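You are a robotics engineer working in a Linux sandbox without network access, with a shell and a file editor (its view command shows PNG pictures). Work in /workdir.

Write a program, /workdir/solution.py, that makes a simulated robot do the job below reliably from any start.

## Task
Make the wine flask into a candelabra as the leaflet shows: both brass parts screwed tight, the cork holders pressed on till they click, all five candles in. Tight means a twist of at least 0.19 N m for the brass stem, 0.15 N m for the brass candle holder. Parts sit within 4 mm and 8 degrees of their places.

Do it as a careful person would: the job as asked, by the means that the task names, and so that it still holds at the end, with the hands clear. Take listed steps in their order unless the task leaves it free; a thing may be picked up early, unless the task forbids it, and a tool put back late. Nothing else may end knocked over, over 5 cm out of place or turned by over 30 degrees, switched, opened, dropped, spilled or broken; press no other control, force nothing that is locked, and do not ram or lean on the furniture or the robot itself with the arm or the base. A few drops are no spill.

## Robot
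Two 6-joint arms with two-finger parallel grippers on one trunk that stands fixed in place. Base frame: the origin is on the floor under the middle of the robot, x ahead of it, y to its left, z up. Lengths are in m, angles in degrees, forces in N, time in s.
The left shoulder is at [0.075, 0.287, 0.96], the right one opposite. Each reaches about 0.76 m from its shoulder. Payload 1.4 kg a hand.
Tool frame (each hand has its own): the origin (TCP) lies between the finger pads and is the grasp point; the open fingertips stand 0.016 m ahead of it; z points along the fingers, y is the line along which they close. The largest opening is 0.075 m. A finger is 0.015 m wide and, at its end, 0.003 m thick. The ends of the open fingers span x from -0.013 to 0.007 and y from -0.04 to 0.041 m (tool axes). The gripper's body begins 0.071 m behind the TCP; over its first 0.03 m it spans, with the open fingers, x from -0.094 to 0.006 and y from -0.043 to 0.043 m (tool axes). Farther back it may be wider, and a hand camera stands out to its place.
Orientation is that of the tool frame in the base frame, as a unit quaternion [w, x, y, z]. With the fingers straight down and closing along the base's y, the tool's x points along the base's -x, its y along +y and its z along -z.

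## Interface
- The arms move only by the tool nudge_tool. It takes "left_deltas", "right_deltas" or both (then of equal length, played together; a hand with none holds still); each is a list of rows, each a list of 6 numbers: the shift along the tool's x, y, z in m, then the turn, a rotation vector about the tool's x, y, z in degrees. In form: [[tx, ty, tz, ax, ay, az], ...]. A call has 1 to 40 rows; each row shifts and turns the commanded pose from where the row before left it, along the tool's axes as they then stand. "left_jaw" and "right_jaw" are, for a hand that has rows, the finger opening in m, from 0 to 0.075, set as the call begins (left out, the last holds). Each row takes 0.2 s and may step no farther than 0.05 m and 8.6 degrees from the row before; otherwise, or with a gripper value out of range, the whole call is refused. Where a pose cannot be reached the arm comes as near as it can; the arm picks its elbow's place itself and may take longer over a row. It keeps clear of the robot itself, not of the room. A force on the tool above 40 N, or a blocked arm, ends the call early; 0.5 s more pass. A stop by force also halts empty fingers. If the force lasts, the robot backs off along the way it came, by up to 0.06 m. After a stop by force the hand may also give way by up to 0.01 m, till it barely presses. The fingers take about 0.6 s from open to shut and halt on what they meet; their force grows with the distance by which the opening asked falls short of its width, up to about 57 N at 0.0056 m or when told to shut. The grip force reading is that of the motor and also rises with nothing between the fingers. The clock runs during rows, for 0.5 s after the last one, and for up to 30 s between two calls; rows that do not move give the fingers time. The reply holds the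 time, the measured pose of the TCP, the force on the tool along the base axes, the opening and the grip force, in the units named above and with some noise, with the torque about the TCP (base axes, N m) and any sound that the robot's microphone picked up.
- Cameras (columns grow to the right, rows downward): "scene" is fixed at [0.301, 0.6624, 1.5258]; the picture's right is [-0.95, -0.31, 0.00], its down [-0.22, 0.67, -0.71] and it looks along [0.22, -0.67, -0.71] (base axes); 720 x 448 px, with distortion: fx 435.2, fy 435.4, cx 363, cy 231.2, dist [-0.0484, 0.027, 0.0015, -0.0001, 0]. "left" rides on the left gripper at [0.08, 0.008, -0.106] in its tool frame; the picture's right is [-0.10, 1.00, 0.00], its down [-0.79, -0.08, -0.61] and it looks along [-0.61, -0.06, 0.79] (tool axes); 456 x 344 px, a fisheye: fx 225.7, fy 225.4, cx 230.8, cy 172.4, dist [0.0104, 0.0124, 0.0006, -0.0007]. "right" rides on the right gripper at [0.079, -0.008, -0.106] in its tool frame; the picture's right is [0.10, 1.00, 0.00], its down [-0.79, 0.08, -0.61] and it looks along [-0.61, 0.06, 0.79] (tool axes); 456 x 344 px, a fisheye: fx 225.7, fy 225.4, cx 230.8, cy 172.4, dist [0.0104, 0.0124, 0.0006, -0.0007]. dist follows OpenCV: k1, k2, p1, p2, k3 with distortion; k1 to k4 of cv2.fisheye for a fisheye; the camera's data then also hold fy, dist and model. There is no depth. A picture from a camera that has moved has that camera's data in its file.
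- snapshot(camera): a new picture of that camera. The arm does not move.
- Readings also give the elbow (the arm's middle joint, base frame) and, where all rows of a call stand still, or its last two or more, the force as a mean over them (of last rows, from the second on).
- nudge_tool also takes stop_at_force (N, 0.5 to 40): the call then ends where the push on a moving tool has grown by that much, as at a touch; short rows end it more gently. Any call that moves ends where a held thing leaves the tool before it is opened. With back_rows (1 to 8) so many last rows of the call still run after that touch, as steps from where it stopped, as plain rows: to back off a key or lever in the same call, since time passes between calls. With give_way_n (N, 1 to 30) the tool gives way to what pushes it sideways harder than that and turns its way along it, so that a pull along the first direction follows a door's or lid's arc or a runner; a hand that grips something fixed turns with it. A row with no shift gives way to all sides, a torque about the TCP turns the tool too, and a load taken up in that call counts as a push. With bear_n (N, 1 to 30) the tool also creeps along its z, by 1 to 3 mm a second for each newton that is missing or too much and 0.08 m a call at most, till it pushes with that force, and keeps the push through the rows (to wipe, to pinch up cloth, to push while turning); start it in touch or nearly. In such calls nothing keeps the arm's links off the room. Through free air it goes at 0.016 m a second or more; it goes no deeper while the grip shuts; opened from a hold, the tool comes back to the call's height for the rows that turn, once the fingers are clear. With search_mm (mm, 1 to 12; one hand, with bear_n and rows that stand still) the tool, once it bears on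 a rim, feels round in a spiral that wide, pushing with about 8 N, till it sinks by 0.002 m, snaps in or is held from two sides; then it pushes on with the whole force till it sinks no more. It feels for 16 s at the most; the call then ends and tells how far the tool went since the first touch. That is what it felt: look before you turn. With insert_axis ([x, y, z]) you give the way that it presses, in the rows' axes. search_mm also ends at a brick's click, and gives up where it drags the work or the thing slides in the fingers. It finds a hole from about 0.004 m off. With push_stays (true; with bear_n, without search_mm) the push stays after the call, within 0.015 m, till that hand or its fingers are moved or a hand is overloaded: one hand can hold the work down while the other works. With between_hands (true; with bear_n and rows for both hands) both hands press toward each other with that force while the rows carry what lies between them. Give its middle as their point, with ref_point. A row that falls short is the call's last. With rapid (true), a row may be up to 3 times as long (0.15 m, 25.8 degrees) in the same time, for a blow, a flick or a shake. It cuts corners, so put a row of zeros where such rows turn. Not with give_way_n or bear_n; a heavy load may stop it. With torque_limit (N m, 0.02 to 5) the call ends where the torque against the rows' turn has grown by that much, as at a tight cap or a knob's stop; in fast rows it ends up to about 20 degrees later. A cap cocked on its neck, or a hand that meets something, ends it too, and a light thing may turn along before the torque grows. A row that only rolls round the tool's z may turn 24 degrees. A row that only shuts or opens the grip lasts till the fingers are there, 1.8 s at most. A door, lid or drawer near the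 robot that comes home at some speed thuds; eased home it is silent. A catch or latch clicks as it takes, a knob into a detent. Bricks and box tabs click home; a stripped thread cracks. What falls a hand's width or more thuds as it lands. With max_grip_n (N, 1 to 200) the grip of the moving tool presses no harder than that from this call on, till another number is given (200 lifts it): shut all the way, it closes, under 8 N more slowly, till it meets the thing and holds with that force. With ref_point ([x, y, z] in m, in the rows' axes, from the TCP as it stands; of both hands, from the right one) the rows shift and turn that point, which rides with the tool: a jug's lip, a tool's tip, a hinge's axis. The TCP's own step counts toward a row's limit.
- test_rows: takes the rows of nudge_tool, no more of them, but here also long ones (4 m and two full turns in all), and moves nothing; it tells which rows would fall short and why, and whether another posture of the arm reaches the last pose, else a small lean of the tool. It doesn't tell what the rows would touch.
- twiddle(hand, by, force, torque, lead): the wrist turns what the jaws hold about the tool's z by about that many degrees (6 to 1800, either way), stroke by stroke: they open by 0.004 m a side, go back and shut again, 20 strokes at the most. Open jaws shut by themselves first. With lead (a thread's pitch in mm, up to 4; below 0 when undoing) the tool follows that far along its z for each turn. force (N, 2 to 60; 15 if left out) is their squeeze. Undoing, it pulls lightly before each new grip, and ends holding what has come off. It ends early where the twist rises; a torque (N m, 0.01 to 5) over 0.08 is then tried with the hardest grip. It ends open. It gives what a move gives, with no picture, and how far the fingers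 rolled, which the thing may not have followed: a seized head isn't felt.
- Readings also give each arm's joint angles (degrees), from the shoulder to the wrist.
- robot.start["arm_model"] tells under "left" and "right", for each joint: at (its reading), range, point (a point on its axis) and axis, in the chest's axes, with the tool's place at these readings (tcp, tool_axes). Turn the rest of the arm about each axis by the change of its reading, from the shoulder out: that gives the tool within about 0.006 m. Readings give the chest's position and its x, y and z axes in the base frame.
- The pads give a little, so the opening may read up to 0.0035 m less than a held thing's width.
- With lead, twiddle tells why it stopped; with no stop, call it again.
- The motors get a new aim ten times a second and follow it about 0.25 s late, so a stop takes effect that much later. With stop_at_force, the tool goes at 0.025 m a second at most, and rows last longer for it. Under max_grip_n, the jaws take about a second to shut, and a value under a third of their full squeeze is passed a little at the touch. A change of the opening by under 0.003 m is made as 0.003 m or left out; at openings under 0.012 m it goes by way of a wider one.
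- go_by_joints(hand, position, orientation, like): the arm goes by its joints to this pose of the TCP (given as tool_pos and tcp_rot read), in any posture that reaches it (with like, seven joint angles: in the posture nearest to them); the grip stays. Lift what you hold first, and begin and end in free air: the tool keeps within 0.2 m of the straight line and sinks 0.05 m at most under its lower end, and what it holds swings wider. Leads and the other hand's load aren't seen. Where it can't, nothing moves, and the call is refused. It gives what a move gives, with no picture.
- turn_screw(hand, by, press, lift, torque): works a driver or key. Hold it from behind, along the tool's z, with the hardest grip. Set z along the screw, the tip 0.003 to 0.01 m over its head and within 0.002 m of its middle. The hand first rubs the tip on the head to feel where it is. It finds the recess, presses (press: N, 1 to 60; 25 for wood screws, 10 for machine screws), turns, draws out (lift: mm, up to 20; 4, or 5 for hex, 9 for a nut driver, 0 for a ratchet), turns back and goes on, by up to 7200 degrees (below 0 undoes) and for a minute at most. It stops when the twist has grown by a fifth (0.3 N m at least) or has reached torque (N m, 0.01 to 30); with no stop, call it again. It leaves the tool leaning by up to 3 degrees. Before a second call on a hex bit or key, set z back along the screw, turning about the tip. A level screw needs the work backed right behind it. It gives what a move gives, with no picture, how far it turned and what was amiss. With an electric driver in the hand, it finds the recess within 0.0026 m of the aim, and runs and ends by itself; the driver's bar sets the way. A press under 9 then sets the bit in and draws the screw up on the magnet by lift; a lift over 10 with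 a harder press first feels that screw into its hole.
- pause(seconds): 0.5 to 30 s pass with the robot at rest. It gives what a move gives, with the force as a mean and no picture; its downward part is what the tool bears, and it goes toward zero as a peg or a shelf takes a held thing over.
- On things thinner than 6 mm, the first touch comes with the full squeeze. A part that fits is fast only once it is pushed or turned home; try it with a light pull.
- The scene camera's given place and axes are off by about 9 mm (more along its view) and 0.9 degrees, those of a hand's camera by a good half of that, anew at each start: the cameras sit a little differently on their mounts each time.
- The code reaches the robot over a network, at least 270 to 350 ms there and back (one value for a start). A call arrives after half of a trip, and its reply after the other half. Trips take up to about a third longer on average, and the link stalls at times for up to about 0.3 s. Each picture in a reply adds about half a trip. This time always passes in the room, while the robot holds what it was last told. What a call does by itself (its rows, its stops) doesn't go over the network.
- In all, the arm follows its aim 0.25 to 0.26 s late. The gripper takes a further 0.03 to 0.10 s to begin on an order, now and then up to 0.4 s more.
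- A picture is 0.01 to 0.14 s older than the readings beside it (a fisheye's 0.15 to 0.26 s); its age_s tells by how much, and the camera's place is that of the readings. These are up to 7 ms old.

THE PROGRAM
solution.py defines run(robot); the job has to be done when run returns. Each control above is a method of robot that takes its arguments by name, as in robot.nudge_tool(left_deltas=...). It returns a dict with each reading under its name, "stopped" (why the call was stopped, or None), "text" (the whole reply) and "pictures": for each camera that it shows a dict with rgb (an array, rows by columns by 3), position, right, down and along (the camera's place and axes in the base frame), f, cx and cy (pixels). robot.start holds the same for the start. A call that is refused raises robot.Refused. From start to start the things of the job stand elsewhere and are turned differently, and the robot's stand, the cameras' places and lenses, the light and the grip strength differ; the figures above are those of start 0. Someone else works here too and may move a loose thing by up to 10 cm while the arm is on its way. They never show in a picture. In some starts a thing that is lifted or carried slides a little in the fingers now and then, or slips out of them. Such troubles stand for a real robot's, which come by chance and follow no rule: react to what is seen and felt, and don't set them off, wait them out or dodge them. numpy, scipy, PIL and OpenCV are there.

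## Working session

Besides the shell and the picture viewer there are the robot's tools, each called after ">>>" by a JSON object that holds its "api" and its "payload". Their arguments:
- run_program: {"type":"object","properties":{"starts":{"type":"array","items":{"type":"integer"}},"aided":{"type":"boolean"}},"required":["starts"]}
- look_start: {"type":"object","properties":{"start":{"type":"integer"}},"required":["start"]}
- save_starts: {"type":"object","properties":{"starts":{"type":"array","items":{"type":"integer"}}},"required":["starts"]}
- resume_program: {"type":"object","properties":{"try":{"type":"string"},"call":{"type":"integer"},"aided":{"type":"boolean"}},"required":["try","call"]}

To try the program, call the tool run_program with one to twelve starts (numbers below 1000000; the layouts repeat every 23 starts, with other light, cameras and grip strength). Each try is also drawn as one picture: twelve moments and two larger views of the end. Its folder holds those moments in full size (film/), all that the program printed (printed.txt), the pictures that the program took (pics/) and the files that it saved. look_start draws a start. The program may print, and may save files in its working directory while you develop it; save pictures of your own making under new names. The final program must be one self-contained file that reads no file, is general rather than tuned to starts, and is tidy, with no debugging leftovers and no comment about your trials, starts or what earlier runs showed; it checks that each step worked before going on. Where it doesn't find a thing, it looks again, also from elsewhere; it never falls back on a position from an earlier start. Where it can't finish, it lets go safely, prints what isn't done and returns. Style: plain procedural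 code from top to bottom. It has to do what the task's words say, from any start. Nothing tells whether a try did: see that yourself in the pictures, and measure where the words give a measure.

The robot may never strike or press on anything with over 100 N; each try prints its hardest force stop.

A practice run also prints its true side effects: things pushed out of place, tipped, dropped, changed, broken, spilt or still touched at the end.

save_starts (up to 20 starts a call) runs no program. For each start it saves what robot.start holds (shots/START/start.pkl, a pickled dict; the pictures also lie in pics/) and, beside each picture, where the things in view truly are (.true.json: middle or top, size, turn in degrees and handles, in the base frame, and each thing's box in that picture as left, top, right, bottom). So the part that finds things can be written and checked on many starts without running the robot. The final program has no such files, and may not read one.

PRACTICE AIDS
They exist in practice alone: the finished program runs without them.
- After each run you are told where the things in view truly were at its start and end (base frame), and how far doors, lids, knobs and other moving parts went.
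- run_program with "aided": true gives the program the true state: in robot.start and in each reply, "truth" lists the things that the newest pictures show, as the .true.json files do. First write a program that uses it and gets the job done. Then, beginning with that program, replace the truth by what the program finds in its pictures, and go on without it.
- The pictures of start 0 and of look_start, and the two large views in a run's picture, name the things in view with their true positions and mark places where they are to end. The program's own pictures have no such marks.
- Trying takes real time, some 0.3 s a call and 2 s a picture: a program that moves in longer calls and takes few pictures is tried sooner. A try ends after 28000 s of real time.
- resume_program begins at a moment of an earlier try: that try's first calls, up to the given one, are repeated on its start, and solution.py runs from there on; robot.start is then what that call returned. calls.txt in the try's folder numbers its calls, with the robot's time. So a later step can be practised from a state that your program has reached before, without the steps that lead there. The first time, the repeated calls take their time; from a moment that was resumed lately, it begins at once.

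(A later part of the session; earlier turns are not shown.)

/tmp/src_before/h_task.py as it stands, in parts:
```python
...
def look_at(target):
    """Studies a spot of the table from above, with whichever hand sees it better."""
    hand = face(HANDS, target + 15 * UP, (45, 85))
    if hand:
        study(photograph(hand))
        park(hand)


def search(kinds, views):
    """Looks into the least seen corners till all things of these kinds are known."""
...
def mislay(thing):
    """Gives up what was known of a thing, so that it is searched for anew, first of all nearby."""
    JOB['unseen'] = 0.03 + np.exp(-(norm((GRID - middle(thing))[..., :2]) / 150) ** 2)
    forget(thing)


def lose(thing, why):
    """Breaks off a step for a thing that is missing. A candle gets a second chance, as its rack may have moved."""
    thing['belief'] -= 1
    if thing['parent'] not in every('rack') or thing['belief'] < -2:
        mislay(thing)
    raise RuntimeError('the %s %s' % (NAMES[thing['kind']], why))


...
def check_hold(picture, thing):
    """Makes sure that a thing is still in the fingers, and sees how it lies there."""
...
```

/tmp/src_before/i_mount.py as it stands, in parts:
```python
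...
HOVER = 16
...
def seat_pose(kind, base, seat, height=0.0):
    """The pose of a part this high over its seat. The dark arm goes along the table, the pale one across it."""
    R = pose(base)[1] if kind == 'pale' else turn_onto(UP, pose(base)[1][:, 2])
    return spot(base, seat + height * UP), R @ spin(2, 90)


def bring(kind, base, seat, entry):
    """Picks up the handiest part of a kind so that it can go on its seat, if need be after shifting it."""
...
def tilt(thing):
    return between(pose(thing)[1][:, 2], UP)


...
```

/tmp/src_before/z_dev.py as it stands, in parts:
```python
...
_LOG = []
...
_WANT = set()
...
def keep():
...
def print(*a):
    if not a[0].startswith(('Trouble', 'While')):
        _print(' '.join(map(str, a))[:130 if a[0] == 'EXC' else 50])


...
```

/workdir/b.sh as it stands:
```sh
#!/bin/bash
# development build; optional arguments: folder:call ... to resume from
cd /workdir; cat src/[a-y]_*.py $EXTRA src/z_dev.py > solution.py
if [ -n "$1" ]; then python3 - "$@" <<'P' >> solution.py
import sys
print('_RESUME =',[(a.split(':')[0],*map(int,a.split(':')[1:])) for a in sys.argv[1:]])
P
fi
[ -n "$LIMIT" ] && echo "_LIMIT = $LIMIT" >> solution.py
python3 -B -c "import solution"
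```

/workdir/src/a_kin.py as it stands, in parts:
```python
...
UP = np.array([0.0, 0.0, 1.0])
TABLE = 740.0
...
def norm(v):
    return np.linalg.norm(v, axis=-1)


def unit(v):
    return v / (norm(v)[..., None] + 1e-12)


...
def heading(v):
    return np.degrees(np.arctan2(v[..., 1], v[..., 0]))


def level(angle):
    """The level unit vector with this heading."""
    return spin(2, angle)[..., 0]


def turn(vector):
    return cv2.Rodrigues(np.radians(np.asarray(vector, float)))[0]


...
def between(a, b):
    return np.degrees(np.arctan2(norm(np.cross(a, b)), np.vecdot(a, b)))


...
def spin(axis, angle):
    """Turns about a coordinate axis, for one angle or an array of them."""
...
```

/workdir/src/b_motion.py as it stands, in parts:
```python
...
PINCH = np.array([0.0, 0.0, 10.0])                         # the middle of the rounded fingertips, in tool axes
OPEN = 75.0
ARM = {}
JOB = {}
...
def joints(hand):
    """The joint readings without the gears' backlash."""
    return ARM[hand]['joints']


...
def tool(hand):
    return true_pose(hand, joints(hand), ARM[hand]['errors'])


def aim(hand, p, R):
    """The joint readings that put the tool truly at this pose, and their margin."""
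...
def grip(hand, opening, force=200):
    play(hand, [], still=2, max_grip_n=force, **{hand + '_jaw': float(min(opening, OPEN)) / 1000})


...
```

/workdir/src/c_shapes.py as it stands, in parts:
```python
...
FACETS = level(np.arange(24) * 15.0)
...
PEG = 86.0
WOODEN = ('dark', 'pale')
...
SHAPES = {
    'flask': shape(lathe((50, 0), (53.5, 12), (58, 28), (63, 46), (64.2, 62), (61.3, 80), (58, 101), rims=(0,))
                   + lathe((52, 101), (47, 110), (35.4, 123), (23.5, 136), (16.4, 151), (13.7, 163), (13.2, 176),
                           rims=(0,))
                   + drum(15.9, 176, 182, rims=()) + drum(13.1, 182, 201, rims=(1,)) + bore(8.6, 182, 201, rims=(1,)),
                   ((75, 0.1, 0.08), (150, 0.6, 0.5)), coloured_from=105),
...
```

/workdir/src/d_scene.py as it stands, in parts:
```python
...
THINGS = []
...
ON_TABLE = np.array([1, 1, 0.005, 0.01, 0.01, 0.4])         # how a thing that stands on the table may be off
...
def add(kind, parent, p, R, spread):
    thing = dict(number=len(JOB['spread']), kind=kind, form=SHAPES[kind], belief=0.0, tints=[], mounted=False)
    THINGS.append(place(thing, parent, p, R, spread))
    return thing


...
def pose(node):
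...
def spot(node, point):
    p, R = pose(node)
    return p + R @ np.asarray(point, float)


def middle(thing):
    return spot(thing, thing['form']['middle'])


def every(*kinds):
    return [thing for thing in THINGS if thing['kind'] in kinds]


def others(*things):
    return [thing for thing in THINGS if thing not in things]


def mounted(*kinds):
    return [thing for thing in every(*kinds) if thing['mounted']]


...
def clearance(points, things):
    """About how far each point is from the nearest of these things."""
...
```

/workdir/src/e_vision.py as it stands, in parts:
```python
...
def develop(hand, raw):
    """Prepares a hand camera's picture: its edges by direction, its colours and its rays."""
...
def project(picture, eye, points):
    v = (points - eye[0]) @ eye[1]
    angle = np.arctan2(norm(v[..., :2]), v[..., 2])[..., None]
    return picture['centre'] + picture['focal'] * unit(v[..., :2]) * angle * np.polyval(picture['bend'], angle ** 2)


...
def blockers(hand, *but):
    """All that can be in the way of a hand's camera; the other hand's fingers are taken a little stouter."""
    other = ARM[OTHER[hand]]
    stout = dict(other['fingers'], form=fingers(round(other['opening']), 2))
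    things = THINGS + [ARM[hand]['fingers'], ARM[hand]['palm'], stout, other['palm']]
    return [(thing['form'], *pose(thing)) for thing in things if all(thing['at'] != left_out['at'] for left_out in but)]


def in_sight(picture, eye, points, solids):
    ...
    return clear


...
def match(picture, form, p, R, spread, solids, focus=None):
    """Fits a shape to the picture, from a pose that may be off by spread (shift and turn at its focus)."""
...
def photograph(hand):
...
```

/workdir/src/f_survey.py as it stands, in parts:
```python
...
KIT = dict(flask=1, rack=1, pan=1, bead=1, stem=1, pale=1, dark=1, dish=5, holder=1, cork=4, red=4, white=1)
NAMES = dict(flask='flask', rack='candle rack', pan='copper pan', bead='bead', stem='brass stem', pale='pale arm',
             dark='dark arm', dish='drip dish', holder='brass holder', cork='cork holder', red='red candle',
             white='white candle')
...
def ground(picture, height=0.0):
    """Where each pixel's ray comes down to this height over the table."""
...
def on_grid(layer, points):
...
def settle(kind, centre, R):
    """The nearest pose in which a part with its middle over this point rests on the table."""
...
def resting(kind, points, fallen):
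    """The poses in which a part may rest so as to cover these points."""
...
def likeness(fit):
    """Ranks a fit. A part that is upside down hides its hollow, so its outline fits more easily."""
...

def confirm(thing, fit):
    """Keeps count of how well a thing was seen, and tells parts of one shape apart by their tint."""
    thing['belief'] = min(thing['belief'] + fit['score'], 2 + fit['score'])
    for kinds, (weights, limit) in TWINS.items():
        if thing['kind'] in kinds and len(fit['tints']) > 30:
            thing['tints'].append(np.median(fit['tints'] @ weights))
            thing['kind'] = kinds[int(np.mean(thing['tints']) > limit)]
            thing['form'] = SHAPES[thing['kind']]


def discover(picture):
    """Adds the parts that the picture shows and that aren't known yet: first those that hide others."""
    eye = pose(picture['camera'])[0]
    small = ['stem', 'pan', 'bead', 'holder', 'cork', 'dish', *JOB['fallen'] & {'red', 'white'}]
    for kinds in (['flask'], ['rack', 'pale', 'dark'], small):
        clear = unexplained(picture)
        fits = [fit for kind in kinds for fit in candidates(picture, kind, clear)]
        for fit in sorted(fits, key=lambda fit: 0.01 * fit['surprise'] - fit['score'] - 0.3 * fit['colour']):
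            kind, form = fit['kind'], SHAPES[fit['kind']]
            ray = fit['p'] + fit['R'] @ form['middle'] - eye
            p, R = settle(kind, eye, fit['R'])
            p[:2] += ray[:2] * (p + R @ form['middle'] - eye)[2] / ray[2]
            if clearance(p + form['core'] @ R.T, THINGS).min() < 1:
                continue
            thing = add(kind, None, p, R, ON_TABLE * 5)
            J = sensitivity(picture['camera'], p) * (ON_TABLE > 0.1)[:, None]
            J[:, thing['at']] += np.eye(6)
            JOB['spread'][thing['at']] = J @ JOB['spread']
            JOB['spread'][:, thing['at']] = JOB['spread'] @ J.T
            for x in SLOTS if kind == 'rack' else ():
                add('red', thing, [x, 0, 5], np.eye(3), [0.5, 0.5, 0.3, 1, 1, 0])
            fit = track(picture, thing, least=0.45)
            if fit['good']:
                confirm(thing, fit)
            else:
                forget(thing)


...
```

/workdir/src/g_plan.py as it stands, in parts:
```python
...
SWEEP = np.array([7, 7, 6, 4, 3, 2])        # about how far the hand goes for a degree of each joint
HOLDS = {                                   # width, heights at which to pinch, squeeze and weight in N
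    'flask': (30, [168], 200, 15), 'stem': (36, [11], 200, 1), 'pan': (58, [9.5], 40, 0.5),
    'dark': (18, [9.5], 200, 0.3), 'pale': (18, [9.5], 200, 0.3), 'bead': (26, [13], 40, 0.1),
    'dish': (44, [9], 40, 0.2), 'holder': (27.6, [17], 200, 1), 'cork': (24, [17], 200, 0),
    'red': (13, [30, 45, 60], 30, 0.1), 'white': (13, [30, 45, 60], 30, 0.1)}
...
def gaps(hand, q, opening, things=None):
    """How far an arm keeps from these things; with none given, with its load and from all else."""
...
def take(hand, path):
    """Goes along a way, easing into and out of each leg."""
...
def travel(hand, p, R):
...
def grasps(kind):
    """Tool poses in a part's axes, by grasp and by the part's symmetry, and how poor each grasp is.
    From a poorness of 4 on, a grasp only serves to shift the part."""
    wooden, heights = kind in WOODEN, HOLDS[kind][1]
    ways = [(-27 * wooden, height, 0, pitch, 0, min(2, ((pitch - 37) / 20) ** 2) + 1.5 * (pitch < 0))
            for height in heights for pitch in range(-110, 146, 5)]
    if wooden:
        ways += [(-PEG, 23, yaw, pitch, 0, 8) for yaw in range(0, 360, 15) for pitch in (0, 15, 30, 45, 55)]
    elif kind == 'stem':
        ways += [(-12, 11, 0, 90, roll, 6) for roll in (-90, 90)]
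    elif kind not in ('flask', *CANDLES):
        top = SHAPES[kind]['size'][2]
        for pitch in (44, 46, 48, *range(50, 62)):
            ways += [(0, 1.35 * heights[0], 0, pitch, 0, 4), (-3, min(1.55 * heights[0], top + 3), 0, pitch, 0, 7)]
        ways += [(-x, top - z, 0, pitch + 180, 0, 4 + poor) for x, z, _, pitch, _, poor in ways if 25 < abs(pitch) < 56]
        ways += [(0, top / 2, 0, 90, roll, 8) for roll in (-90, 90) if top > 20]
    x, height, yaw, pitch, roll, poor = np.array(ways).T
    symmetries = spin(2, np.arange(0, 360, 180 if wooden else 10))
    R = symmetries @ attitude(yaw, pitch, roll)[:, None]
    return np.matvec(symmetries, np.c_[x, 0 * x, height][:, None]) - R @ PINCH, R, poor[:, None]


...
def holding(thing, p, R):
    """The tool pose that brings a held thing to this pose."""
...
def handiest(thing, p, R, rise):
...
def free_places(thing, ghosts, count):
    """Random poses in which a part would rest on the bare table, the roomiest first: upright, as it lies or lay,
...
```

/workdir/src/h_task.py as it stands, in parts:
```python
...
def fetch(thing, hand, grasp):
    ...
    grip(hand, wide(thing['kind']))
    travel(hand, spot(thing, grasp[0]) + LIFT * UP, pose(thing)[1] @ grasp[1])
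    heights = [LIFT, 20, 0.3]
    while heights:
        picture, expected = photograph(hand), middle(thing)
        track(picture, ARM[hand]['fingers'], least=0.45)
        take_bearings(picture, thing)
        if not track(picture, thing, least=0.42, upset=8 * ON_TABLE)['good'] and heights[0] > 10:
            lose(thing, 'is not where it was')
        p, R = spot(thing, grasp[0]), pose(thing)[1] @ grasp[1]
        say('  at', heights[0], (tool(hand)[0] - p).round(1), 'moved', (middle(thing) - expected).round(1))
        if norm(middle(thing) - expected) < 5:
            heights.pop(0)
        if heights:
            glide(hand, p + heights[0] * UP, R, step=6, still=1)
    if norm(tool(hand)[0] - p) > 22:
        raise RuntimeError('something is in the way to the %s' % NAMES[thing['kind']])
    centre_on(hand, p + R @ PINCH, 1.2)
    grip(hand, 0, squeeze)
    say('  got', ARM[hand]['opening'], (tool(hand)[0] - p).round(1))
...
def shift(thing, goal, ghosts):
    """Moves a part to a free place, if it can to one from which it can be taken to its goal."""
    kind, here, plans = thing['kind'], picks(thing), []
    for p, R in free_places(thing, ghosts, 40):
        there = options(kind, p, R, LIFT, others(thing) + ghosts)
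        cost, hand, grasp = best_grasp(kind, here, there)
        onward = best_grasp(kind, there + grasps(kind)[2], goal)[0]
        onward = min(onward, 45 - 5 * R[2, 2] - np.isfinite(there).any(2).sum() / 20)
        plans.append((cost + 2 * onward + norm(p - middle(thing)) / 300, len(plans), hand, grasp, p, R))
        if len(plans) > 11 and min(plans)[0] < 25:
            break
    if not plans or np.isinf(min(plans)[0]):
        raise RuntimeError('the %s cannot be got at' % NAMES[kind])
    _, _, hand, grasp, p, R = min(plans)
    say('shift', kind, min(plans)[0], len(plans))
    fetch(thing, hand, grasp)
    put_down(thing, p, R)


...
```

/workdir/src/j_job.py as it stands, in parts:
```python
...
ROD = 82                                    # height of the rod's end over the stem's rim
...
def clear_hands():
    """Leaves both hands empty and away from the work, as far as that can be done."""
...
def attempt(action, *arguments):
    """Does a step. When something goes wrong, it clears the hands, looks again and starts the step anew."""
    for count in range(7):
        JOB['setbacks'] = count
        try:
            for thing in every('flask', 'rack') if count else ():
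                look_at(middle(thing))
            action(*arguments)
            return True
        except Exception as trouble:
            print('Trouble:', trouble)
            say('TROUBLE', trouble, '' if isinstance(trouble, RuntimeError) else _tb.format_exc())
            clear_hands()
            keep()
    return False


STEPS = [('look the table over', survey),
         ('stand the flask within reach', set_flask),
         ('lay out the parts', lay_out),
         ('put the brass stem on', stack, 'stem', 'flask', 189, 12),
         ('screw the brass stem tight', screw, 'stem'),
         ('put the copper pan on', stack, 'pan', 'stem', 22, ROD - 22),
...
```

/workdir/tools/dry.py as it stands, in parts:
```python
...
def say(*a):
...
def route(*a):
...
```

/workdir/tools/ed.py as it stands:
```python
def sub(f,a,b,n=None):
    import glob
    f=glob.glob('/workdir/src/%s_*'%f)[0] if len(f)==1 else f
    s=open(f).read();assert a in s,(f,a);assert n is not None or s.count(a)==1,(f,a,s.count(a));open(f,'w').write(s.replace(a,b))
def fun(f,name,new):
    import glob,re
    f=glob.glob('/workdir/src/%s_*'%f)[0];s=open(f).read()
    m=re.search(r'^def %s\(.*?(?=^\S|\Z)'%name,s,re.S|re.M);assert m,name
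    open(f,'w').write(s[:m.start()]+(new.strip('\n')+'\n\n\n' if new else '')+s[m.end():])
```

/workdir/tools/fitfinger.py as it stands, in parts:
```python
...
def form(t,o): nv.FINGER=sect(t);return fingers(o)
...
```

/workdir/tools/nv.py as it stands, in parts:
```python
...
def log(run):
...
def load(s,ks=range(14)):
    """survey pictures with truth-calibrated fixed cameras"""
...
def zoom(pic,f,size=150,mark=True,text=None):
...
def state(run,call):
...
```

```bash
cd /workdir && cat > tools/cover.py <<'E'
import nv
from nv import *
import sys
G=nv.__dict__
G['say']=lambda *a:None
LOG=[]
def fetch(thing,hand,grasp):
    LOG.append('%s%.0f'%(hand[0],between(pose(thing)[1]@grasp[1][:,2],-UP)))
def put_down(thing,p,R):
    thing.update(p=p,R=R);LOG.append('>%.0f'%between(R[:,2],UP))
G.update(fetch=fetch,put_down=put_down,search=lambda *a:None)
run,call,N=sys.argv[1],int(sys.argv[2]),int(sys.argv[3])
rng=np.random.default_rng(1)
for spec in sys.argv[4:]:
    kind,tl=spec.split(':');tl=float(tl);res=[]
    for n in range(N):
        state(run,call);JOB['setbacks']=1
        t=[t for t in every(kind) if not t['mounted']][0];t['parent']=None
        while True:
            c=np.r_[rng.uniform([290,-450],[600,400]),TABLE]
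            p,R=settle(kind,c,spin(2,rng.uniform(0,360))@spin(0,tl))
            if clearance(p+t['form']['skin']@R.T,others(t)).min()>3 and on_grid(JOB['inside'],c)>15: break
        t.update(p=p,R=R)
        if kind=='stem': args=(every('flask')[0],189*UP,12)
        elif kind in('cork','red') or (kind=='dish' and mounted('holder')):
            args=(mounted('dark')[0],np.array([PEG*rng.choice([-1,1]),0,dict(cork=16,red=32,dish=14)[kind]]),12)
        else: args=(every('stem')[0],dict(pan=22,dark=32.4,pale=32.4,bead=46.4,dish=70.4,holder=77)[kind]*UP,ROD-dict(pan=22,dark=32.4,pale=39,bead=46.4,dish=70.4,holder=77)[kind])
        LOG.clear();t0=time.time();ok=False
        for sb in (1,2,4,6):
            JOB['setbacks']=sb
            try: bring(kind,*args);ok=True;break
            except RuntimeError as e: LOG.append('!'+str(e)[-6:])
        res.append(ok)
        if not ok or any('!' in x for x in LOG) or N<4: print('  ',spec,c[:2].round(),'head %.0f'%heading(R[:,2]),ok,' '.join(LOG),'%.0fs'%(time.time()-t0),flush=True)
    print(spec,sum(res),'of',N,flush=True)
E
(timeout 560 ./py tools/cover.py 50_219 299 10 dark:90 dark:0 dark:180 > /tmp/c1.txt 2>&1 &) ; timeout 560 ./py tools/cover.py 50_219 299 10 holder:90 holder:180 dish:180 bead:90 > /tmp/c2.txt 2>&1; cat /tmp/c1.txt /tmp/c2.txt
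```

```text
   dark:90 [ 584. -185.] head 62 False !got at !got at !got at !got at 7s
   dark:90 [ 547. -102.] head 108 False !got at !got at !got at !got at 7s
   dark:90 [392. 220.] head 19 False !got at !got at !got at !got at 7s
   dark:90 [588. 166.] head 105 True !got at !got at !got at l38 >0 l35 7s
   dark:90 [531.  71.] head -120 False !got at !got at !got at !got at 7s
   dark:90 [ 474. -229.] head -148 False !got at !got at !got at !got at 7s
   dark:90 [298. 122.] head -119 False !got at !got at !got at !got at 8s
   dark:90 [ 341. -131.] head 24 False !got at !got at !got at !got at 7s
   dark:90 [ 292. -227.] head 62 True !got at !got at !got at r38 >0 r30 7s
   dark:90 [515. 106.] head 65 True !got at !got at l35 >0 l30 6s
dark:90 3 of 10
dark:0 10 of 10
   dark:180 [352. 390.] head -177 False !got at !got at !got at !got at 5s
   dark:180 [402.  95.] head 47 False !got at !got at !got at !got at 5s
   dark:180 [443. 376.] head 13 False !got at !got at !got at !got at 5s
   dark:180 [522. -74.] head -15 False !got at !got at !got at !got at 5s
   dark:180 [ 600. -227.] head -144 False !got at !got at !got at r35 >180 r35 >180 r35 >180 r35 >180 r35 >180 !rk arm 11s
   dark:180 [ 429. -134.] head 82 False !got at !got at !got at !got at 5s
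   dark:180 [ 330. -261.] head 112 False !got at !got at r35 >180 r35 >180 r35 >180 r35 >180 r35 >180 !rk arm r35 >180 r35 >180 r35 >180 r35 >180 r35 >180 !rk arm 16s
   dark:180 [557. 173.] head 127 False !got at !got at !got at !got at 5s
   dark:180 [379. 215.] head 0 False !got at !got at !got at !got at 5s
   dark:180 [313. 368.] head 104 False !got at !got at !got at l35 >180 !got at 7s
dark:180 0 of 10
holder:90 10 of 10
   holder:180 [ 589. -322.] head 84 True !got at !got at r55 >90 r35 20s
holder:180 10 of 10
dish:180 10 of 10
   bead:90 [ 589. -109.] head 16 True !got at !got at r32 >90 r5 24s
bead:90 10 of 10
```

```bash
cd /workdir && cat > /tmp/e.py <<'E'
from ed import *
sub('g',"""        ways += [(-PEG, 23, yaw, pitch, 0, 8) for yaw in range(0, 360, 15) for pitch in (0, 15, 30, 45, 55)]
""","""        ways += [(-27, 5, 0, pitch, 0, 6) for pitch in range(150, 231, 10)]
        for yaw in range(0, 360, 15):
            ways += [(-PEG, 23, yaw, pitch, 0, 8) for pitch in (0, 15, 30, 45, 55)]
            ways += [(-27, 7, yaw, 90, roll, 6) for roll in (-90, 90)]
        ways += [(-PEG, 27, yaw, pitch, 0, 8) for yaw in (-90, 90) for pitch in range(-70, 71, 5)]
""")
E
./py /tmp/e.py; cat > /tmp/a.py <<'E'
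from nv import *
c=state('50_219',340)
d=every('dark')[0]
P,A,poor=grasps('dark')
for name,(p,R) in dict(side=settle('dark',np.array([450,250,740.]),spin(2,90)@spin(0,90)),side2=settle('dark',np.array([450,250,740.]),spin(2,-90)@spin(0,90)),up=settle('dark',np.array([450,250,740.]),spin(2,90))).items():
  d.update(p=p,R=R);print(name,R[:,2])
  for i in range(len(P)-58,len(P)):
    for s in (0,1):
        pp,RR=p+R@P[i,s],R@A[i,s]
        if RR[2,2]>-0.3: continue
        q,m=aim('left',pp+4*UP,RR)
        if m>0: print(i-len(P)+58,s,'pitch %.0f'%np.degrees(np.arctan2(RR[0,2],-RR[2,2])),'margin %.0f'%m,gaps('left',q[None],42,[d]).round(1),gaps('left',q[None],42,[]).round(1),q.round())
E
./py /tmp/a.py
```

```text
side [ 1. -0.  0.]
side2 [-1. -0.  0.]
0 1 pitch 20 margin 64 [4.5] [6.7] [ 21.  35. 111.  16.  97.  18.]
1 1 pitch 25 margin 58 [4.7] [6.6] [ 22.  33. 117.   8.  99.  19.]
2 1 pitch 30 margin 52 [4.9] [6.6] [ 23.  31. 123.  -1. 101.  19.]
3 1 pitch 35 margin 47 [5.2] [6.6] [ 24.  30. 128.  -9. 103.  19.]
4 1 pitch 40 margin 42 [5.5] [6.7] [ 25.  29. 133. -18. 106.  18.]
5 1 pitch 45 margin 38 [5.9] [6.8] [ 26.  30. 137. -28. 108.  18.]
6 1 pitch 50 margin 34 [6.3] [6.7] [ 27.  31. 141. -38. 110.  17.]
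7 1 pitch 55 margin 30 [-4.3] [-4.3] [ 28.  34. 145. -49. 113.  16.]
8 1 pitch 60 margin 27 [-17.7] [-17.7] [ 29.  37. 147. -60. 115.  15.]
9 1 pitch 65 margin 15 [-31.1] [-31.1] [ 30.  42. 149. -72. 117.  13.]
10 1 pitch 70 margin 3 [-44.3] [-44.3] [ 31.  48. 150. -84. 119.  11.]
29 0 pitch 20 margin 57 [4.5] [6.7] [ -6.  32. 118.  11.  88.  -7.]
30 0 pitch 25 margin 51 [4.7] [6.6] [ -6.  29. 124.   3.  88.  -7.]
31 0 pitch 30 margin 45 [4.9] [6.6] [ -6.  27. 130.  -6.  87.  -7.]
32 0 pitch 35 margin 40 [5.2] [6.6] [ -7.  26. 135. -15.  86.  -7.]
33 0 pitch 40 margin 35 [5.5] [6.7] [ -7.  26. 140. -25.  86.  -7.]
34 0 pitch 45 margin 30 [5.9] [6.8] [ -7.  27. 145. -36.  85.  -7.]
35 0 pitch 50 margin 26 [6.3] [6.7] [ -8.  29. 149. -47.  84.  -6.]
36 0 pitch 55 margin 22 [-4.3] [-4.3] [ -8.  33. 153. -59.  84.  -6.]
37 0 pitch 60 margin 15 [-17.7] [-17.7] [ -8.  38. 155. -72.  83.  -6.]
38 0 pitch 65 margin 2 [-31.1] [-31.1] [ -9.  44. 157. -85.  82.  -5.]
up [0. 0. 1.]
11 0 pitch -15 margin 7 [10.8] [24.8] [16. 70. 45. 81. 86. 14.]
12 0 pitch -10 margin 18 [10.9] [24.9] [16. 62. 58. 70. 87. 15.]
13 0 pitch -5 margin 27 [11.1] [25.1] [17. 56. 69. 61. 88. 15.]
14 0 pitch 0 margin 35 [11.4] [25.4] [17. 51. 78. 53. 90. 16.]
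15 0 pitch 5 margin 43 [11.1] [25.1] [18. 46. 86. 45. 91. 17.]
16 0 pitch 10 margin 51 [11.] [25.] [19. 42. 93. 37. 93. 17.]
17 0 pitch 15 margin 59 [10.8] [24.8] [ 19.  38. 100.  29.  95.  17.]
18 0 pitch 20 margin 67 [10.7] [24.7] [ 20.  35. 106.  21.  97.  18.]
19 0 pitch 25 margin 62 [10.6] [24.6] [ 21.  32. 113.  13.  99.  18.]
20 0 pitch 30 margin 56 [10.6] [24.6] [ 22.  30. 119.   4. 101.  18.]
21 0 pitch 35 margin 51 [10.6] [24.6] [ 23.  28. 124.  -4. 103.  18.]
22 0 pitch 40 margin 46 [10.7] [24.7] [ 24.  27. 129. -13. 105.  17.]
23 0 pitch 45 margin 41 [10.8] [24.8] [ 25.  27. 134. -22. 107.  17.]
24 0 pitch 50 margin 37 [10.7] [24.7] [ 26.  28. 138. -32. 109.  16.]
25 0 pitch 55 margin 33 [10.4] [13.7] [ 27.  30. 142. -43. 112.  15.]
26 0 pitch 60 margin 30 [0.3] [0.3] [ 28.  33. 145. -54. 114.  14.]
27 0 pitch 65 margin 21 [-13.1] [-13.1] [ 29.  37. 148. -66. 116.  12.]
28 0 pitch 70 margin 9 [-26.3] [-26.3] [ 30.  43. 149. -78. 118.  10.]
39 1 pitch -20 margin 2 [10.7] [16.] [-4. 72. 44. 86. 92. -5.]
40 1 pitch -15 margin 13 [10.8] [24.8] [-4. 64. 57. 75. 91. -6.]
41 1 pitch -10 margin 22 [10.9] [24.9] [-4. 58. 68. 66. 91. -6.]
42 1 pitch -5 margin 31 [11.1] [25.1] [-5. 52. 77. 57. 91. -6.]
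43 1 pitch 0 margin 39 [11.4] [25.4] [-5. 47. 85. 49. 90. -6.]
44 1 pitch 5 margin 47 [11.1] [25.1] [-5. 42. 93. 41. 90. -6.]
45 1 pitch 10 margin 55 [10.9] [24.9] [ -5.  38. 100.  33.  89.  -6.]
46 1 pitch 15 margin 63 [10.8] [24.8] [ -5.  34. 107.  25.  89.  -7.]
47 1 pitch 20 margin 61 [10.7] [24.7] [ -6.  31. 114.  17.  88.  -7.]
48 1 pitch 25 margin 55 [10.6] [24.6] [ -6.  28. 120.   8.  88.  -7.]
49 1 pitch 30 margin 49 [10.6] [24.6] [ -6.  26. 126.  -1.  87.  -7.]
50 1 pitch 35 margin 44 [10.6] [24.6] [ -6.  25. 131. -10.  87.  -7.]
51 1 pitch 40 margin 38 [10.7] [24.7] [ -7.  24. 137. -19.  86.  -6.]
52 1 pitch 45 margin 33 [10.8] [24.8] [ -7.  24. 142. -29.  85.  -6.]
53 1 pitch 50 margin 29 [10.7] [24.7] [ -7.  25. 146. -40.  85.  -6.]
54 1 pitch 55 margin 25 [10.4] [13.7] [ -8.  28. 150. -52.  84.  -6.]
55 1 pitch 60 margin 22 [0.3] [0.3] [ -8.  32. 153. -64.  83.  -5.]
56 1 pitch 65 margin 10 [-13.1] [-13.1] [ -8.  38. 155. -77.  83.  -5.]
```

```bash
cd /workdir && (timeout 560 ./py tools/cover.py 50_219 299 16 dark:90 > /tmp/c1.txt 2>&1 &) ; timeout 560 ./py tools/cover.py 50_219 299 3 dark:90 dark:180 > /tmp/c2.txt 2>&1; sleep 100; cat /tmp/c1.txt /tmp/c2.txt
```

```text
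   dark:90 [ 584. -185.] head 62 True r45 >90 r15 >90 r15 >90 r15 >90 r30 >90 !rk arm r50 >0 r35 13s
   dark:90 [392. 220.] head 19 True !got at !got at l45 >90 l45 >0 l40 9s
   dark:90 [ 599. -243.] head 2 False !got at !got at !got at !got at 8s
dark:90 15 of 16
   dark:90 [ 584. -185.] head 62 True r45 >90 r15 >90 r15 >90 r15 >90 r30 >90 !rk arm r50 >0 r35 13s
   dark:90 [ 547. -102.] head 108 True r30 >90 r45 >90 r50 >0 r40 7s
   dark:90 [392. 220.] head 19 True !got at !got at l45 >90 l45 >0 l40 9s
dark:90 3 of 3
   dark:180 [588. 166.] head 105 False l30 >180 l20 >180 l10 >180 l10 >180 l20 >180 !rk arm l20 >180 l40 >180 l50 >180 l40 >180 l40 >180 !rk arm l50 >180 r0 >180 r10 >180 r35 >180 r35 >180 !rk arm r35 >180 r35 >180 r35 >180 r35 >180 r35 >180 !rk arm 32s
   dark:180 [531.  71.] head -120 False l30 >180 l10 >180 r50 >180 r35 >180 r35 >180 !rk arm r35 >180 r35 >180 r35 >180 r35 >180 r35 >180 !rk arm r35 >180 r35 >180 r35 >180 r35 >180 r35 >180 !rk arm r35 >180 r0 >180 r10 >180 r10 >180 r10 >180 !rk arm 32s
   dark:180 [ 474. -229.] head -148 False r20 >180 r30 >180 r10 >180 r10 >180 r10 >180 !rk arm r20 >180 r0 >180 r10 >180 r10 >180 r10 >180 !rk arm r10 >180 r10 >180 r35 >180 r35 >180 r35 >180 !rk arm r0 >180 r10 >180 r35 >180 r35 >180 r35 >180 !rk arm 32s
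dark:180 0 of 3
```

```bash
cd /workdir && cat > /tmp/a.py <<'E'
from nv import *
import json
state('50_228',100);THINGS.clear();JOB['fallen']={'holder','cork'}
def raw(d,n,h):
    f='runs/%s/pics/%03d_%s'%(d,n,h);j=json.load(open(f+'.json'));j['rgb']=cv2.imread(f+'.png')[...,::-1]
    pic=develop(h,j);pic['rgb']=j['rgb'];pic['k']=n
    pic['camera']=dict(parent=None,p=np.array(j['position'])*1e3,R=Rotation.from_matrix(np.c_[j['right'],j['down'],j['along']]).as_matrix());return pic
tiles=[]
for n,uv in ((601,(69,103)),(607,(213,115)),(610,(218,131)),(612,(227,150))):
    pic=raw('048_start228',n,'right');form=SHAPES['holder']
    c=ground(pic,14)[uv[1],uv[0]]
    spread = np.diag((ON_TABLE * (12 + form['size'].max() / 25)) ** 2 + np.array([0, 0, 8, 2, 2, 0]) ** 2)
    pts=c+np.random.randn(30,3)*.1
    fits=[match(pic,form,p,R,spread,[]) for p,R in resting('holder',pts,True)]
    fits.sort(key=lambda f:-likeness(f))
    print(n,[(round(heading(f['R'][:,2])),round(f['R'][2,2],1),round(f['score'],2)) for f in fits[:5]])
    f=fits[0];tiles.append(zoom(pic,f,220,False));tiles.append(zoom(pic,f,220))
    R=f['R']@spin(0,180);p=f['p']+(f['R']-R)@form['middle']
    g=match(pic,form,p,R,spread/30,[]);print('  flipped',g['score']);tiles.append(zoom(pic,g,220))
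cv2.imwrite('v/a.png',np.vstack([np.hstack(tiles[i:i+6]) for i in (0,6)])[...,::-1])
E
./py /tmp/a.py
```

```text
601 [(-88, np.float64(0.0), np.float64(0.65)), (91, np.float64(-0.0), np.float64(0.64)), (-99, np.float64(-0.0), np.float64(0.49)), (81, np.float64(0.0), np.float64(0.47)), (140, np.float64(0.0), np.float64(0.39))]
  flipped 0.6511823619325897
607 [(-89, np.float64(-0.0), np.float64(0.69)), (91, np.float64(-0.0), np.float64(0.69)), (87, np.float64(-0.0), np.float64(0.65)), (-93, np.float64(-0.0), np.float64(0.64)), (180, np.float64(-0.0), np.float64(0.49))]
  flipped 0.7032824200093156
610 [(91, np.float64(-0.0), np.float64(0.72)), (-89, np.float64(0.0), np.float64(0.72)), (-92, np.float64(-0.0), np.float64(0.7)), (87, np.float64(-0.0), np.float64(0.67)), (-1, np.float64(0.1), np.float64(0.48))]
  flipped 0.753610029457821
612 [(88, np.float64(-0.0), np.float64(0.69)), (90, np.float64(-0.0), np.float64(0.68)), (-93, np.float64(-0.0), np.float64(0.63)), (-88, np.float64(0.0), np.float64(0.6)), (-172, np.float64(1.0), np.float64(0.39))]
  flipped 0.7486964070286882
```

View /workdir/v/a.png

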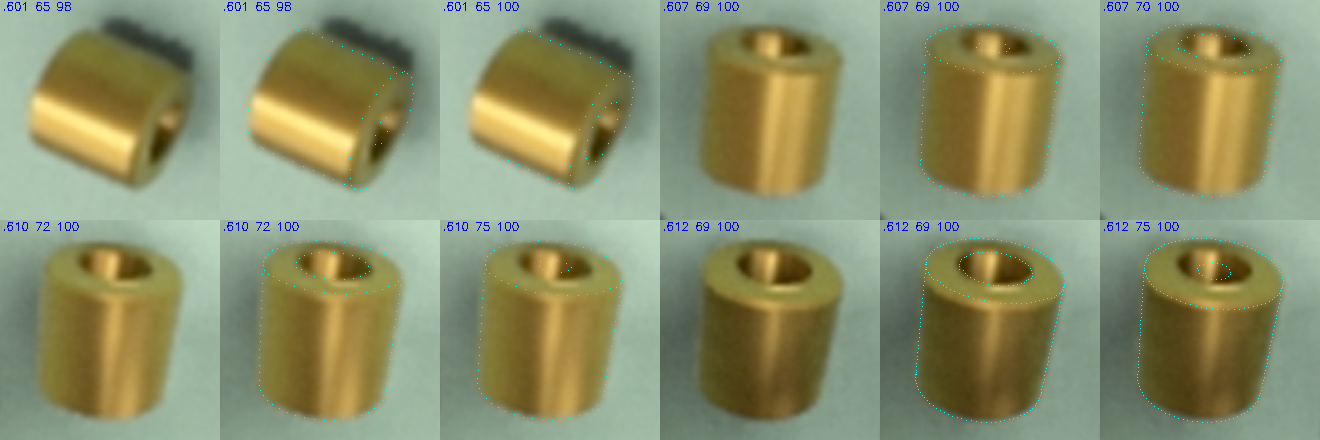

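```bash
cd /workdir; for d in runs/04[6-9]* runs/05*; do echo $d $(stat -c %y $d/solution.py | cut -c12-16) $(stat -c %y $d/pics/000_left.png 2>/dev/null| cut -c12-16) $(stat -c %y $d/film.png | cut -c12-16) $(wc -l < $d/calls.txt) $(grep -o "real.*" $d/say.txt 2>/dev/null); done; uptime
```

```text
runs/046_start207 01:19 00:00 00:00 1436 real 4662.95 cpu 190.60 robot 2853.00
runs/046_start208 01:19 00:00 00:00 1463 real 4624.79 cpu 190.49 robot 2756.30
runs/046_start209 01:19 00:00 00:00 1354 real 4248.06 cpu 186.49 robot 2612.70
runs/046_start210 01:19 00:00 00:00 1488 real 4935.54 cpu 184.71 robot 2873.20
runs/046_start211 01:19 00:00 00:00 1378 real 4586.22 cpu 177.45 robot 2680.70
runs/046_start212 01:19 00:00 00:00 1519 real 4832.42 cpu 209.62 robot 3097.60
runs/046_start213 01:19 00:00 00:00 1432 real 4527.47 cpu 186.31 robot 2778.00
runs/046_start214 01:19 00:00 00:00 1477 real 4918.08 cpu 200.24 robot 3069.90
runs/046_start215 01:19 00:00 00:00 1431 real 4609.16 cpu 206.59 robot 2778.50
runs/046_start216 01:19 00:00 00:00 1376 real 4368.64 cpu 181.68 robot 2735.70
runs/046_start217 01:19 00:00 00:00 1372 real 4757.80 cpu 172.44 robot 2690.10
runs/046_start218 01:19 00:00 00:00 1391 real 4307.24 cpu 176.46 robot 2723.60
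runs/047_start209 02:53 00:00 00:00 328 real 681.68 cpu 75.04 robot 779.00
runs/047_start213 02:53 00:00 00:00 376 real 836.22 cpu 89.71 robot 1002.40
runs/047_start215 02:53 00:00 00:00 418 real 948.46 cpu 128.24 robot 1137.40
runs/048_start219 03:11 00:00 00:00 1348
runs/048_start220 03:12 00:00 00:00 1322
runs/048_start221 03:11 00:00 00:00 1376
runs/048_start222 03:11 00:00 00:00 1389
runs/048_start223 03:12 00:00 00:00 1397
runs/048_start224 03:12 00:00 00:00 1347
runs/048_start225 03:12 00:00 00:00 1486
runs/048_start226 03:12 00:00 00:00 1376
runs/048_start227 03:12 00:00 00:00 1482
runs/048_start228 03:11 00:00 00:00 2417
runs/048_start229 03:12 00:00 00:00 1588
runs/048_start230 03:12 00:00 00:00 1464
runs/049_start228 08:18 00:00 00:00 688 real 1725.16 cpu 99.29 robot 1389.10
runs/050_start112 08:53 00:00 00:00 1053 real 2973.19 cpu 111.10 robot 2101.60
runs/050_start210 08:53 00:00 00:00 977 real 3125.72 cpu 99.76 robot 1947.60
runs/050_start216 08:53 00:00 00:00 1057 real 3170.98 cpu 105.40 robot 2056.20
runs/050_start219 08:53 00:00 00:00 402 real 749.64 cpu 84.77 robot 904.90
runs/050_start228 08:53 00:00 00:00 933 real 2687.32 cpu 102.93 robot 1877.40
runs/051_start228 09:50 00:00 798 real 319.91 cpu 1.86 robot 1618.70
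 10:37:45 up 14:10,  0 users,  load average: 0.13, 0.65, 0.41
```

```bash
cd /workdir && cat >> /tmp/a.py <<'E'
def hollow(picture,p,R):
    eye=pose(picture['camera']);facing=unit(eye[0]-p-14*R[:,2])@R[:,2]
    rings=np.array([1.2,5.3,10.3])[:,None,None]*FACETS+28*(facing>0)*UP
    px=project(picture,eye,p+rings@R.T).astype(np.float32)
    tone=np.log(cv2.remap(picture['tone'],px,None,cv2.INTER_LINEAR).mean(-1))
    d=abs(tone-np.median(tone[2]))
    return np.r_[facing,norm(eye[0]-p),d.mean(1),np.median(d,1)]
for n,uv in ((601,(69,103)),(607,(213,115)),(610,(218,131)),(612,(227,150)),(607,(82,100)),(610,(68,117)),(612,(55,137)),(568,(230,80)),(570,(228,115))):
    pic=raw('048_start228',n,'right');kind='cork' if uv[0]<100 and n!=601 else 'holder';form=SHAPES[kind]
    c=ground(pic,14)[uv[1],uv[0]]
    pts=c+np.random.randn(30,3)*.1
    f=max([match(pic,form,p,R,spread,[]) for p,R in resting(kind,pts,True)],key=likeness)
    print(n,kind,round(f['score'],2),hollow(pic,f['p'],f['R']))
for n in (668,669,681,693):
    pic=raw('048_start228',n,'right');form=SHAPES['holder']
    best=None
    for D in (130,140,150,160,170):
        c=pic['camera']['p']+pic['camera']['R']@pic['rays'][125,238]*D
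        R=spin(0,180);f=match(pic,form,c-R@form['middle'],R,np.diag([12,12,12,3,3,0])**2,[])
        if best is None or f['score']>best['score']: best=f
    print(n,round(best['score'],2),hollow(pic,best['p'],best['R']))
E
./py /tmp/a.py | tail -13
```

```text
601 holder 0.65 [  0.42 262.22   0.57   0.31   0.15   0.63   0.18   0.13]
607 holder 0.7 [ -0.43 187.2    0.78   0.43   0.12   0.88   0.41   0.08]
610 holder 0.73 [ -0.46 156.92   0.52   0.56   0.13   0.68   0.59   0.11]
612 holder 0.69 [  0.53 152.14   0.53   0.58   0.13   0.6    0.66   0.07]
607 cork 0.74 [  0.87 214.48   1.34   1.37   0.06   1.38   1.51   0.07]
610 cork 0.72 [  0.82 182.36   1.62   1.6    0.04   1.63   1.67   0.04]
612 cork 0.73 [  0.77 164.38   1.63   1.65   0.06   1.64   1.65   0.04]
568 holder 0.81 [  0.56 172.51   1.45   1.36   0.06   1.45   1.34   0.05]
570 holder 0.77 [  0.43 158.29   1.07   0.91   0.08   1.07   0.95   0.04]
668 0.71 [ -0.46 144.29   1.52   0.09   0.05   1.52   0.04   0.05]
669 0.72 [ -0.46 144.3    1.51   0.09   0.05   1.52   0.05   0.05]
681 0.63 [ -0.38 143.84   1.21   0.11   0.08   1.2    0.08   0.06]
693 0.66 [ -0.37 142.47   1.15   0.07   0.05   1.15   0.04   0.05]
```

```bash
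cd /workdir && cat > /tmp/e.py <<'E'
from ed import *
sub('f','''def discover(picture):''','''def turned_round(picture, thing):
    """A holder that has fallen may lie either way round: its top has the wide socket, its foot a narrow hole.
    Sets right what is known of it, and tells whether that was needed."""
    if thing['kind'] not in JOB['fallen'] & {'holder', 'cork'}:
        return False
    eye, (p, R) = pose(picture['camera']), pose(thing)
    facing = unit(eye[0] - middle(thing)) @ R[:, 2]
    rings = p + (np.multiply.outer([1.2, 5.3, 9.8], FACETS) + 28 * (facing > 0) * UP) @ R.T
    if abs(facing) < 0.35 or not in_sight(picture, eye, rings[1], blockers(picture['hand'], thing)).all():
        return False
    tones = np.log(cv2.remap(picture['tone'], np.float32(project(picture, eye, rings)), None, cv2.INTER_LINEAR).mean(2))
    hole, ring, rim = abs(tones - np.median(tones[2])).mean(1)
    socket = np.clip(ring - rim - 0.3 * (hole - rim), -0.2, 0.2)
    agreement = thing.get('agreement', 0) + facing * socket / norm(eye[0] - p) ** 2
    say('  ENDS', thing['kind'], middle(thing).round(), facing, norm(eye[0] - p).round(), hole, ring, rim, agreement < 0)
    thing['agreement'] = abs(agreement)
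    if agreement < 0:
        thing.update(p=thing['p'] + 28 * thing['R'][:, 2], R=thing['R'] @ spin(0, 180))
    return agreement < 0


def discover(picture):''')
sub('f','''            if fit['good']:
                confirm(thing, fit)
            else:''','''            if fit['good']:
                confirm(picture, thing, fit)
            else:''')
sub('f','''            confirm(thing, fit)
        elif''','''            confirm(picture, thing, fit)
        elif''')
sub('f','''def confirm(thing, fit):''','''def confirm(picture, thing, fit):''')
sub('f','''            thing['form'] = SHAPES[thing['kind']]


def turned''','''            thing['form'] = SHAPES[thing['kind']]
    turned_round(picture, thing)


def turned''')
s=open('src/f_survey.py').read()
a=s.index('def confirm');b=s.index('def turned_round');c=s.index('def discover')
open('src/f_survey.py','w').write(s[:a]+s[b:c]+s[a:b]+s[c:])
sub('h','''            lose(thing, 'is not where it was')
''','''            lose(thing, 'is not where it was')
        if heights[0] > 10 and turned_round(picture, thing):
            raise RuntimeError('the %s lies the other way round' % NAMES[thing['kind']])
''')
sub('h','free_places(thing, ghosts, 40)','free_places(thing, ghosts, 90)')
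E
./py /tmp/e.py; cat > exp/drop.py <<'E'


_SEATS = dict(stem=(189, 12), pan=(206.5, 60), dark=(217, 49.6), pale=(217, 42.6), bead=(231, 35.6), holder=(261.5, 5), dish=(231, 12.4), cork=(233, 10.4), red=(249, 12), white=(274, 12))
_T = {}


def _goal(kind):
    z, entry = _SEATS[kind]
    base = dict(parent=None, p=every('flask')[0]['p'].copy(), R=np.eye(3))
    return base, z * UP + (kind in ('dish', 'cork', 'red')) * PEG * level(_T['way']), entry


def _hover(thing):
    base, seat, entry = _goal(thing['kind'])
    p, R = seat_pose(thing['kind'], base, seat)
    return holding(thing, p + (entry + HOVER) * UP, handiest(thing, p, R, entry + HOVER))


def toss(kind):
    _T.update(way=90 * DICE.integers(4), ok=False)
    for t in THINGS:
        t['mounted'] = t['kind'] == 'flask'
    KIT[kind] = _KIT[kind] - _T.get(kind, 0)
    if not KIT[kind]:
        return
    thing = bring(kind, *_goal(kind))
    hand = thing['parent']
    path = route(hand, *_hover(thing))
    q = np.concatenate([np.linspace(a, b, int(norm((b - a) * SWEEP) / 5) + 2) for a, b in zip(path, path[1:])])
    legs = np.concatenate([[k] * (int(norm((b - a) * SWEEP) / 5) + 2) for k, (a, b) in enumerate(zip(path, path[1:]))])
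    n = int(DICE.uniform(0.1, 0.7) * len(q))
    take(hand, np.r_[path[:legs[n] + 1], q[n:n + 1]])
    p, R = tool(hand)
    swing = DICE.choice([-1, 1]) * DICE.uniform(45, 70) * (pose(thing)[1][:, 0] if kind in WOODEN else level(DICE.uniform(0, 360)))
    for s in (1, -1, 0.6, -0.6):
        path = route(hand, p + 30 * UP, turn(s * swing) @ R)
        if path is not None:
            take(hand, path)
            break
    say('TOSS', kind, middle(thing).round(), tilt(thing))
    ARM[hand].update(held=None, load=0 * UP)
    grip(hand, OPEN)
    JOB['fallen'].add(kind)
    mislay(thing)
    for t in every(kind):
        t['mounted'] = True
    _T['ok'] = True
    clear_hands()


def regain(kind):
    if not _T['ok']:
        return
    if len(every(kind)) < KIT[kind]:
        search([kind], 3)
    thing = bring(kind, *_goal(kind))
    hand = thing['parent']
    travel(hand, *_hover(thing))
    check_hold(photograph(hand), thing)
    near = min(_LOG[-1][2].get('truth') or [dict(centre=[0, 0, 0], name='?', tilt=-1)], key=lambda t: norm(np.array(t.get('centre', [0, 0, 0])) * 1e3 - middle(thing)))
    say('RESULT', kind, near['name'], near['tilt'], norm(np.array(near['centre']) * 1e3 - middle(thing)), JOB['setbacks'])
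    _T['ok'] = False
    clear_hands()


def attempt(action, *arguments):
    _WANT.update(range(14, 2000))
    for count in range(7):
        JOB['setbacks'] = count + (action is regain)
        try:
            for thing in every('flask', 'rack') if JOB['setbacks'] else ():
                look_at(middle(thing))
            action(*arguments)
            return True
        except Exception as trouble:
            say('TROUBLE', trouble, '' if isinstance(trouble, RuntimeError) else _tb.format_exc())
            clear_hands()
            keep()
            if count > 3 or 'was found' in str(trouble):
                break
    say('RESULT FAILED', action.__name__, arguments)
    if action is regain and len(every(*arguments)) < KIT[arguments[0]]:
        _T[arguments[0]] = _T.get(arguments[0], 0) + 1
        KIT[arguments[0]] -= 1
    return True


def seed():
    global DICE
    DICE = np.random.default_rng(int(abs(every('flask')[0]['p'][1]) * 1000))
    order = ['dark', 'holder', 'cork', 'pale', 'dish', 'red', *DICE.permutation(['stem', 'bead', 'pan', 'white'])[:2]]
    JOB['steps'] += [('%s %s' % (f.__name__, kind), f, str(kind)) for kind in DICE.permutation(order) for f in (toss, regain)]


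_KIT = dict(KIT)
STEPS[2:] = [('seed', seed)]
E
LIMIT=3000 EXTRA=exp/drop.py ./b.sh; grep -n "^DICE" src/*.py; cat tools/dry.py | head -40
```

```text
src/a_kin.py:29:DICE = np.random.default_rng(0)
# planning-only dry run on surveyed scenes: perfect arms, no pictures
from nv import *
import nv,os,traceback
VERB=len(sys.argv)>2
def scene(s):
    f='/workdir/v/scene%d.pkl'%s
    if not os.path.exists(f):
        replay(sv(s));pickle.dump((ARM,JOB,THINGS),open(f,'wb'))
    a,j,t=pickle.load(open(f,'rb'));ARM.update(a);JOB.clear();JOB.update(j);THINGS[:]=t
ROWS=[0]
def play(hand,commands,still=1,jaw=None,pace=1.,**o):
    arm=ARM[hand];ROWS[0]+=len(commands)+still+5
    if jaw is not None:
        arm['opening']=jaw
        if jaw==0:
            t=min([t for t in THINGS if t['kind']!='rack' and not (t['kind']=='flask' and t['mounted'])],key=lambda t:clearance(spot(hand,PINCH)[None],[t])[0]);arm['opening']=HOLDS[t['kind']][0]-1.
    JOB['clicks']=1
def follow(hand,path,**o):
    ARM[hand]['joints']=ARM[hand]['read']=np.array(path[-1]);ARM[hand]['command']=np.array(path[-1]);ROWS[0]+=len(path)+6;return ''
def tap(hand,step): follow(hand,[joints(hand)+step])
OUT=[]
def say(*a):
    OUT.append(' '.join(('%.2f'%x if isinstance(x,float) else str(x)) for x in a))
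    if VERB and not a[0].startswith('  ') or VERB and 'watch' in a[0]: print('%.0f'%(time.time()-t0),OUT[-1])
real={k:getattr(nv,k) for k in('track','study','chart','take_bearings','route')}
def route(*a):
    t=time.time();r=real['route'](*a)
    if r is None or time.time()-t>2.5: pickle.dump((ARM,{k:v for k,v in JOB.items() if k not in('robot','steps')},THINGS,a),open('/workdir/v/route_%d_%d.pkl'%(s,len(OUT)),'wb'))
    if time.time()-t>2: say('slow route',time.time()-t,r is not None)
    return r
for s in eval(sys.argv[1]):
    vars(nv).update(real);scene(s);t0=time.time();OUT.clear();ROWS[0]=0
    vars(nv).update(route=route,play=play,follow=follow,tap=tap,say=say,photograph=lambda h:dict(hand=h),track=lambda *a,**k:dict(good=True,score=1,surprise=0,upset=np.zeros(6),shown=1,colour=1),
        study=lambda p:0,chart=lambda p:0,take_bearings=lambda *a,**k:[],resume=lambda r:True,print=lambda *a:0)
    for h in HANDS: follow(h,[aim(h,np.array([250,-400*SIDE[h],1030]),attitude(0,20))[0]])
    JOB['surveyed']=True;nv.twist=lambda h:1.;JOB['robot']=types.SimpleNamespace(Refused=KeyError)
    angle=DICE.uniform(0,180)
    def cross(): d=mounted('dark')[0];d['R']=spin(2,angle)@d['R']
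    def scr(k): mounted(k)[0]['p'][2]=THREADS[k][0];screw(k)
    JOB['steps']=[(a,cross if f is find_cross else scr if f is screw else f,*r) for a,f,*r in STEPS[1:]]
```

```bash
cd /workdir && cat > /tmp/a.py <<'E'
import nv
from nv import *
G=vars(nv)
exec(open('exp/drop.py').read(),G)
state('50_219',120)
def play(hand,commands,still=1,**o):
    arm=ARM[hand];jaw=o.get(hand+'_jaw')
    if jaw is not None:
        arm['opening']=jaw*1000
        if jaw==0:
            t=min([t for t in THINGS if t['kind'] not in('rack','flask')],key=lambda t:clearance(spot(hand,PINCH)[None],[t])[0]);arm['opening']=HOLDS[t['kind']][0]-1.
def follow(hand,path,**o): ARM[hand]['joints']=ARM[hand]['read']=np.array(path[-1]);ARM[hand]['command']=np.array(path[-1])
def search(kinds,n):
    for k in kinds:
        if len(every(k))<KIT[k]:
            t=add(k,None,np.array([450,0,740.]),spin(0,90),ON_TABLE);t['p'],t['R']=free_places(t,[],5)[1]
G.update(play=play,follow=follow,tap=lambda h,s:follow(h,[joints(h)+s]),anchor=lambda h:0,photograph=lambda h:dict(hand=h),track=lambda *a,**k:dict(good=True,score=1,surprise=0,upset=0,shown=1,colour=1),
   study=lambda p:0,chart=lambda p:0,take_bearings=lambda *a,**k:[],search=search,turned_round=lambda *a:False,_WANT=set(),_LOG=[(0,0,{})],say=lambda *a:a[0].startswith('  ') or print(*a))
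JOB['steps']=[];G['seed']()
for s in JOB['steps'][:8]: G['attempt'](*s[1:])
E
timeout 500 ./py /tmp/a.py 2>&1 | tail -40
```

```text
bring holder 3.1971619284129122
fetch holder right [ 394. -172.  754.] pitch 40.0
TOSS holder [ 426. -159.  894.] 50.74238444518596
shift holder 14.24353664724144 12
fetch holder right [ 595. -245.  754.] pitch 50.0
put holder [ 335. -170.  740.]
bring holder 3.2245338499652183
fetch holder right [ 335. -170.  754.] pitch 40.0
RESULT holder ? -1 1138.6613871666714 1
put holder [ 585. -265.  740.]
bring red 2.7556978909706724
fetch red right [ 471. -319.  787.] pitch 40.0
TOSS red [ 519. -218.  991.] 39.119360954566716
bring red 4.3766180157749766
fetch red right [ 285. -220.  782.] pitch 35.0
RESULT red ? -1 1166.0992413780912 1
put red [ 450. -190.  740.]
shift pale 24.370339616319047 38
fetch pale left [501. 295. 753.] pitch 35.0
put pale [ 315. -130.  740.]
bring pale 6.521054989011807
fetch pale right [ 315. -130.  753.] pitch 45.0
TOSS pale [ 321. -129.  893.] 59.07209722962904
bring pale 6.28330475237672
fetch pale right [ 305. -490.  753.] pitch 40.0
RESULT pale ? -1 1131.6653746814611 1
put pale [ 415. -525.  740.]
bring cork 3.1960092307735057
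fetch cork right [ 561. -334.  754.] pitch 40.0
TOSS cork [ 607. -211.  935.] 68.60391515959154
bring cork 6.030286389408589
fetch cork right [ 280. -320.  754.] pitch 40.0
RESULT cork ? -1 1156.3568195431228 1
put cork [ 415. -250.  740.]
```

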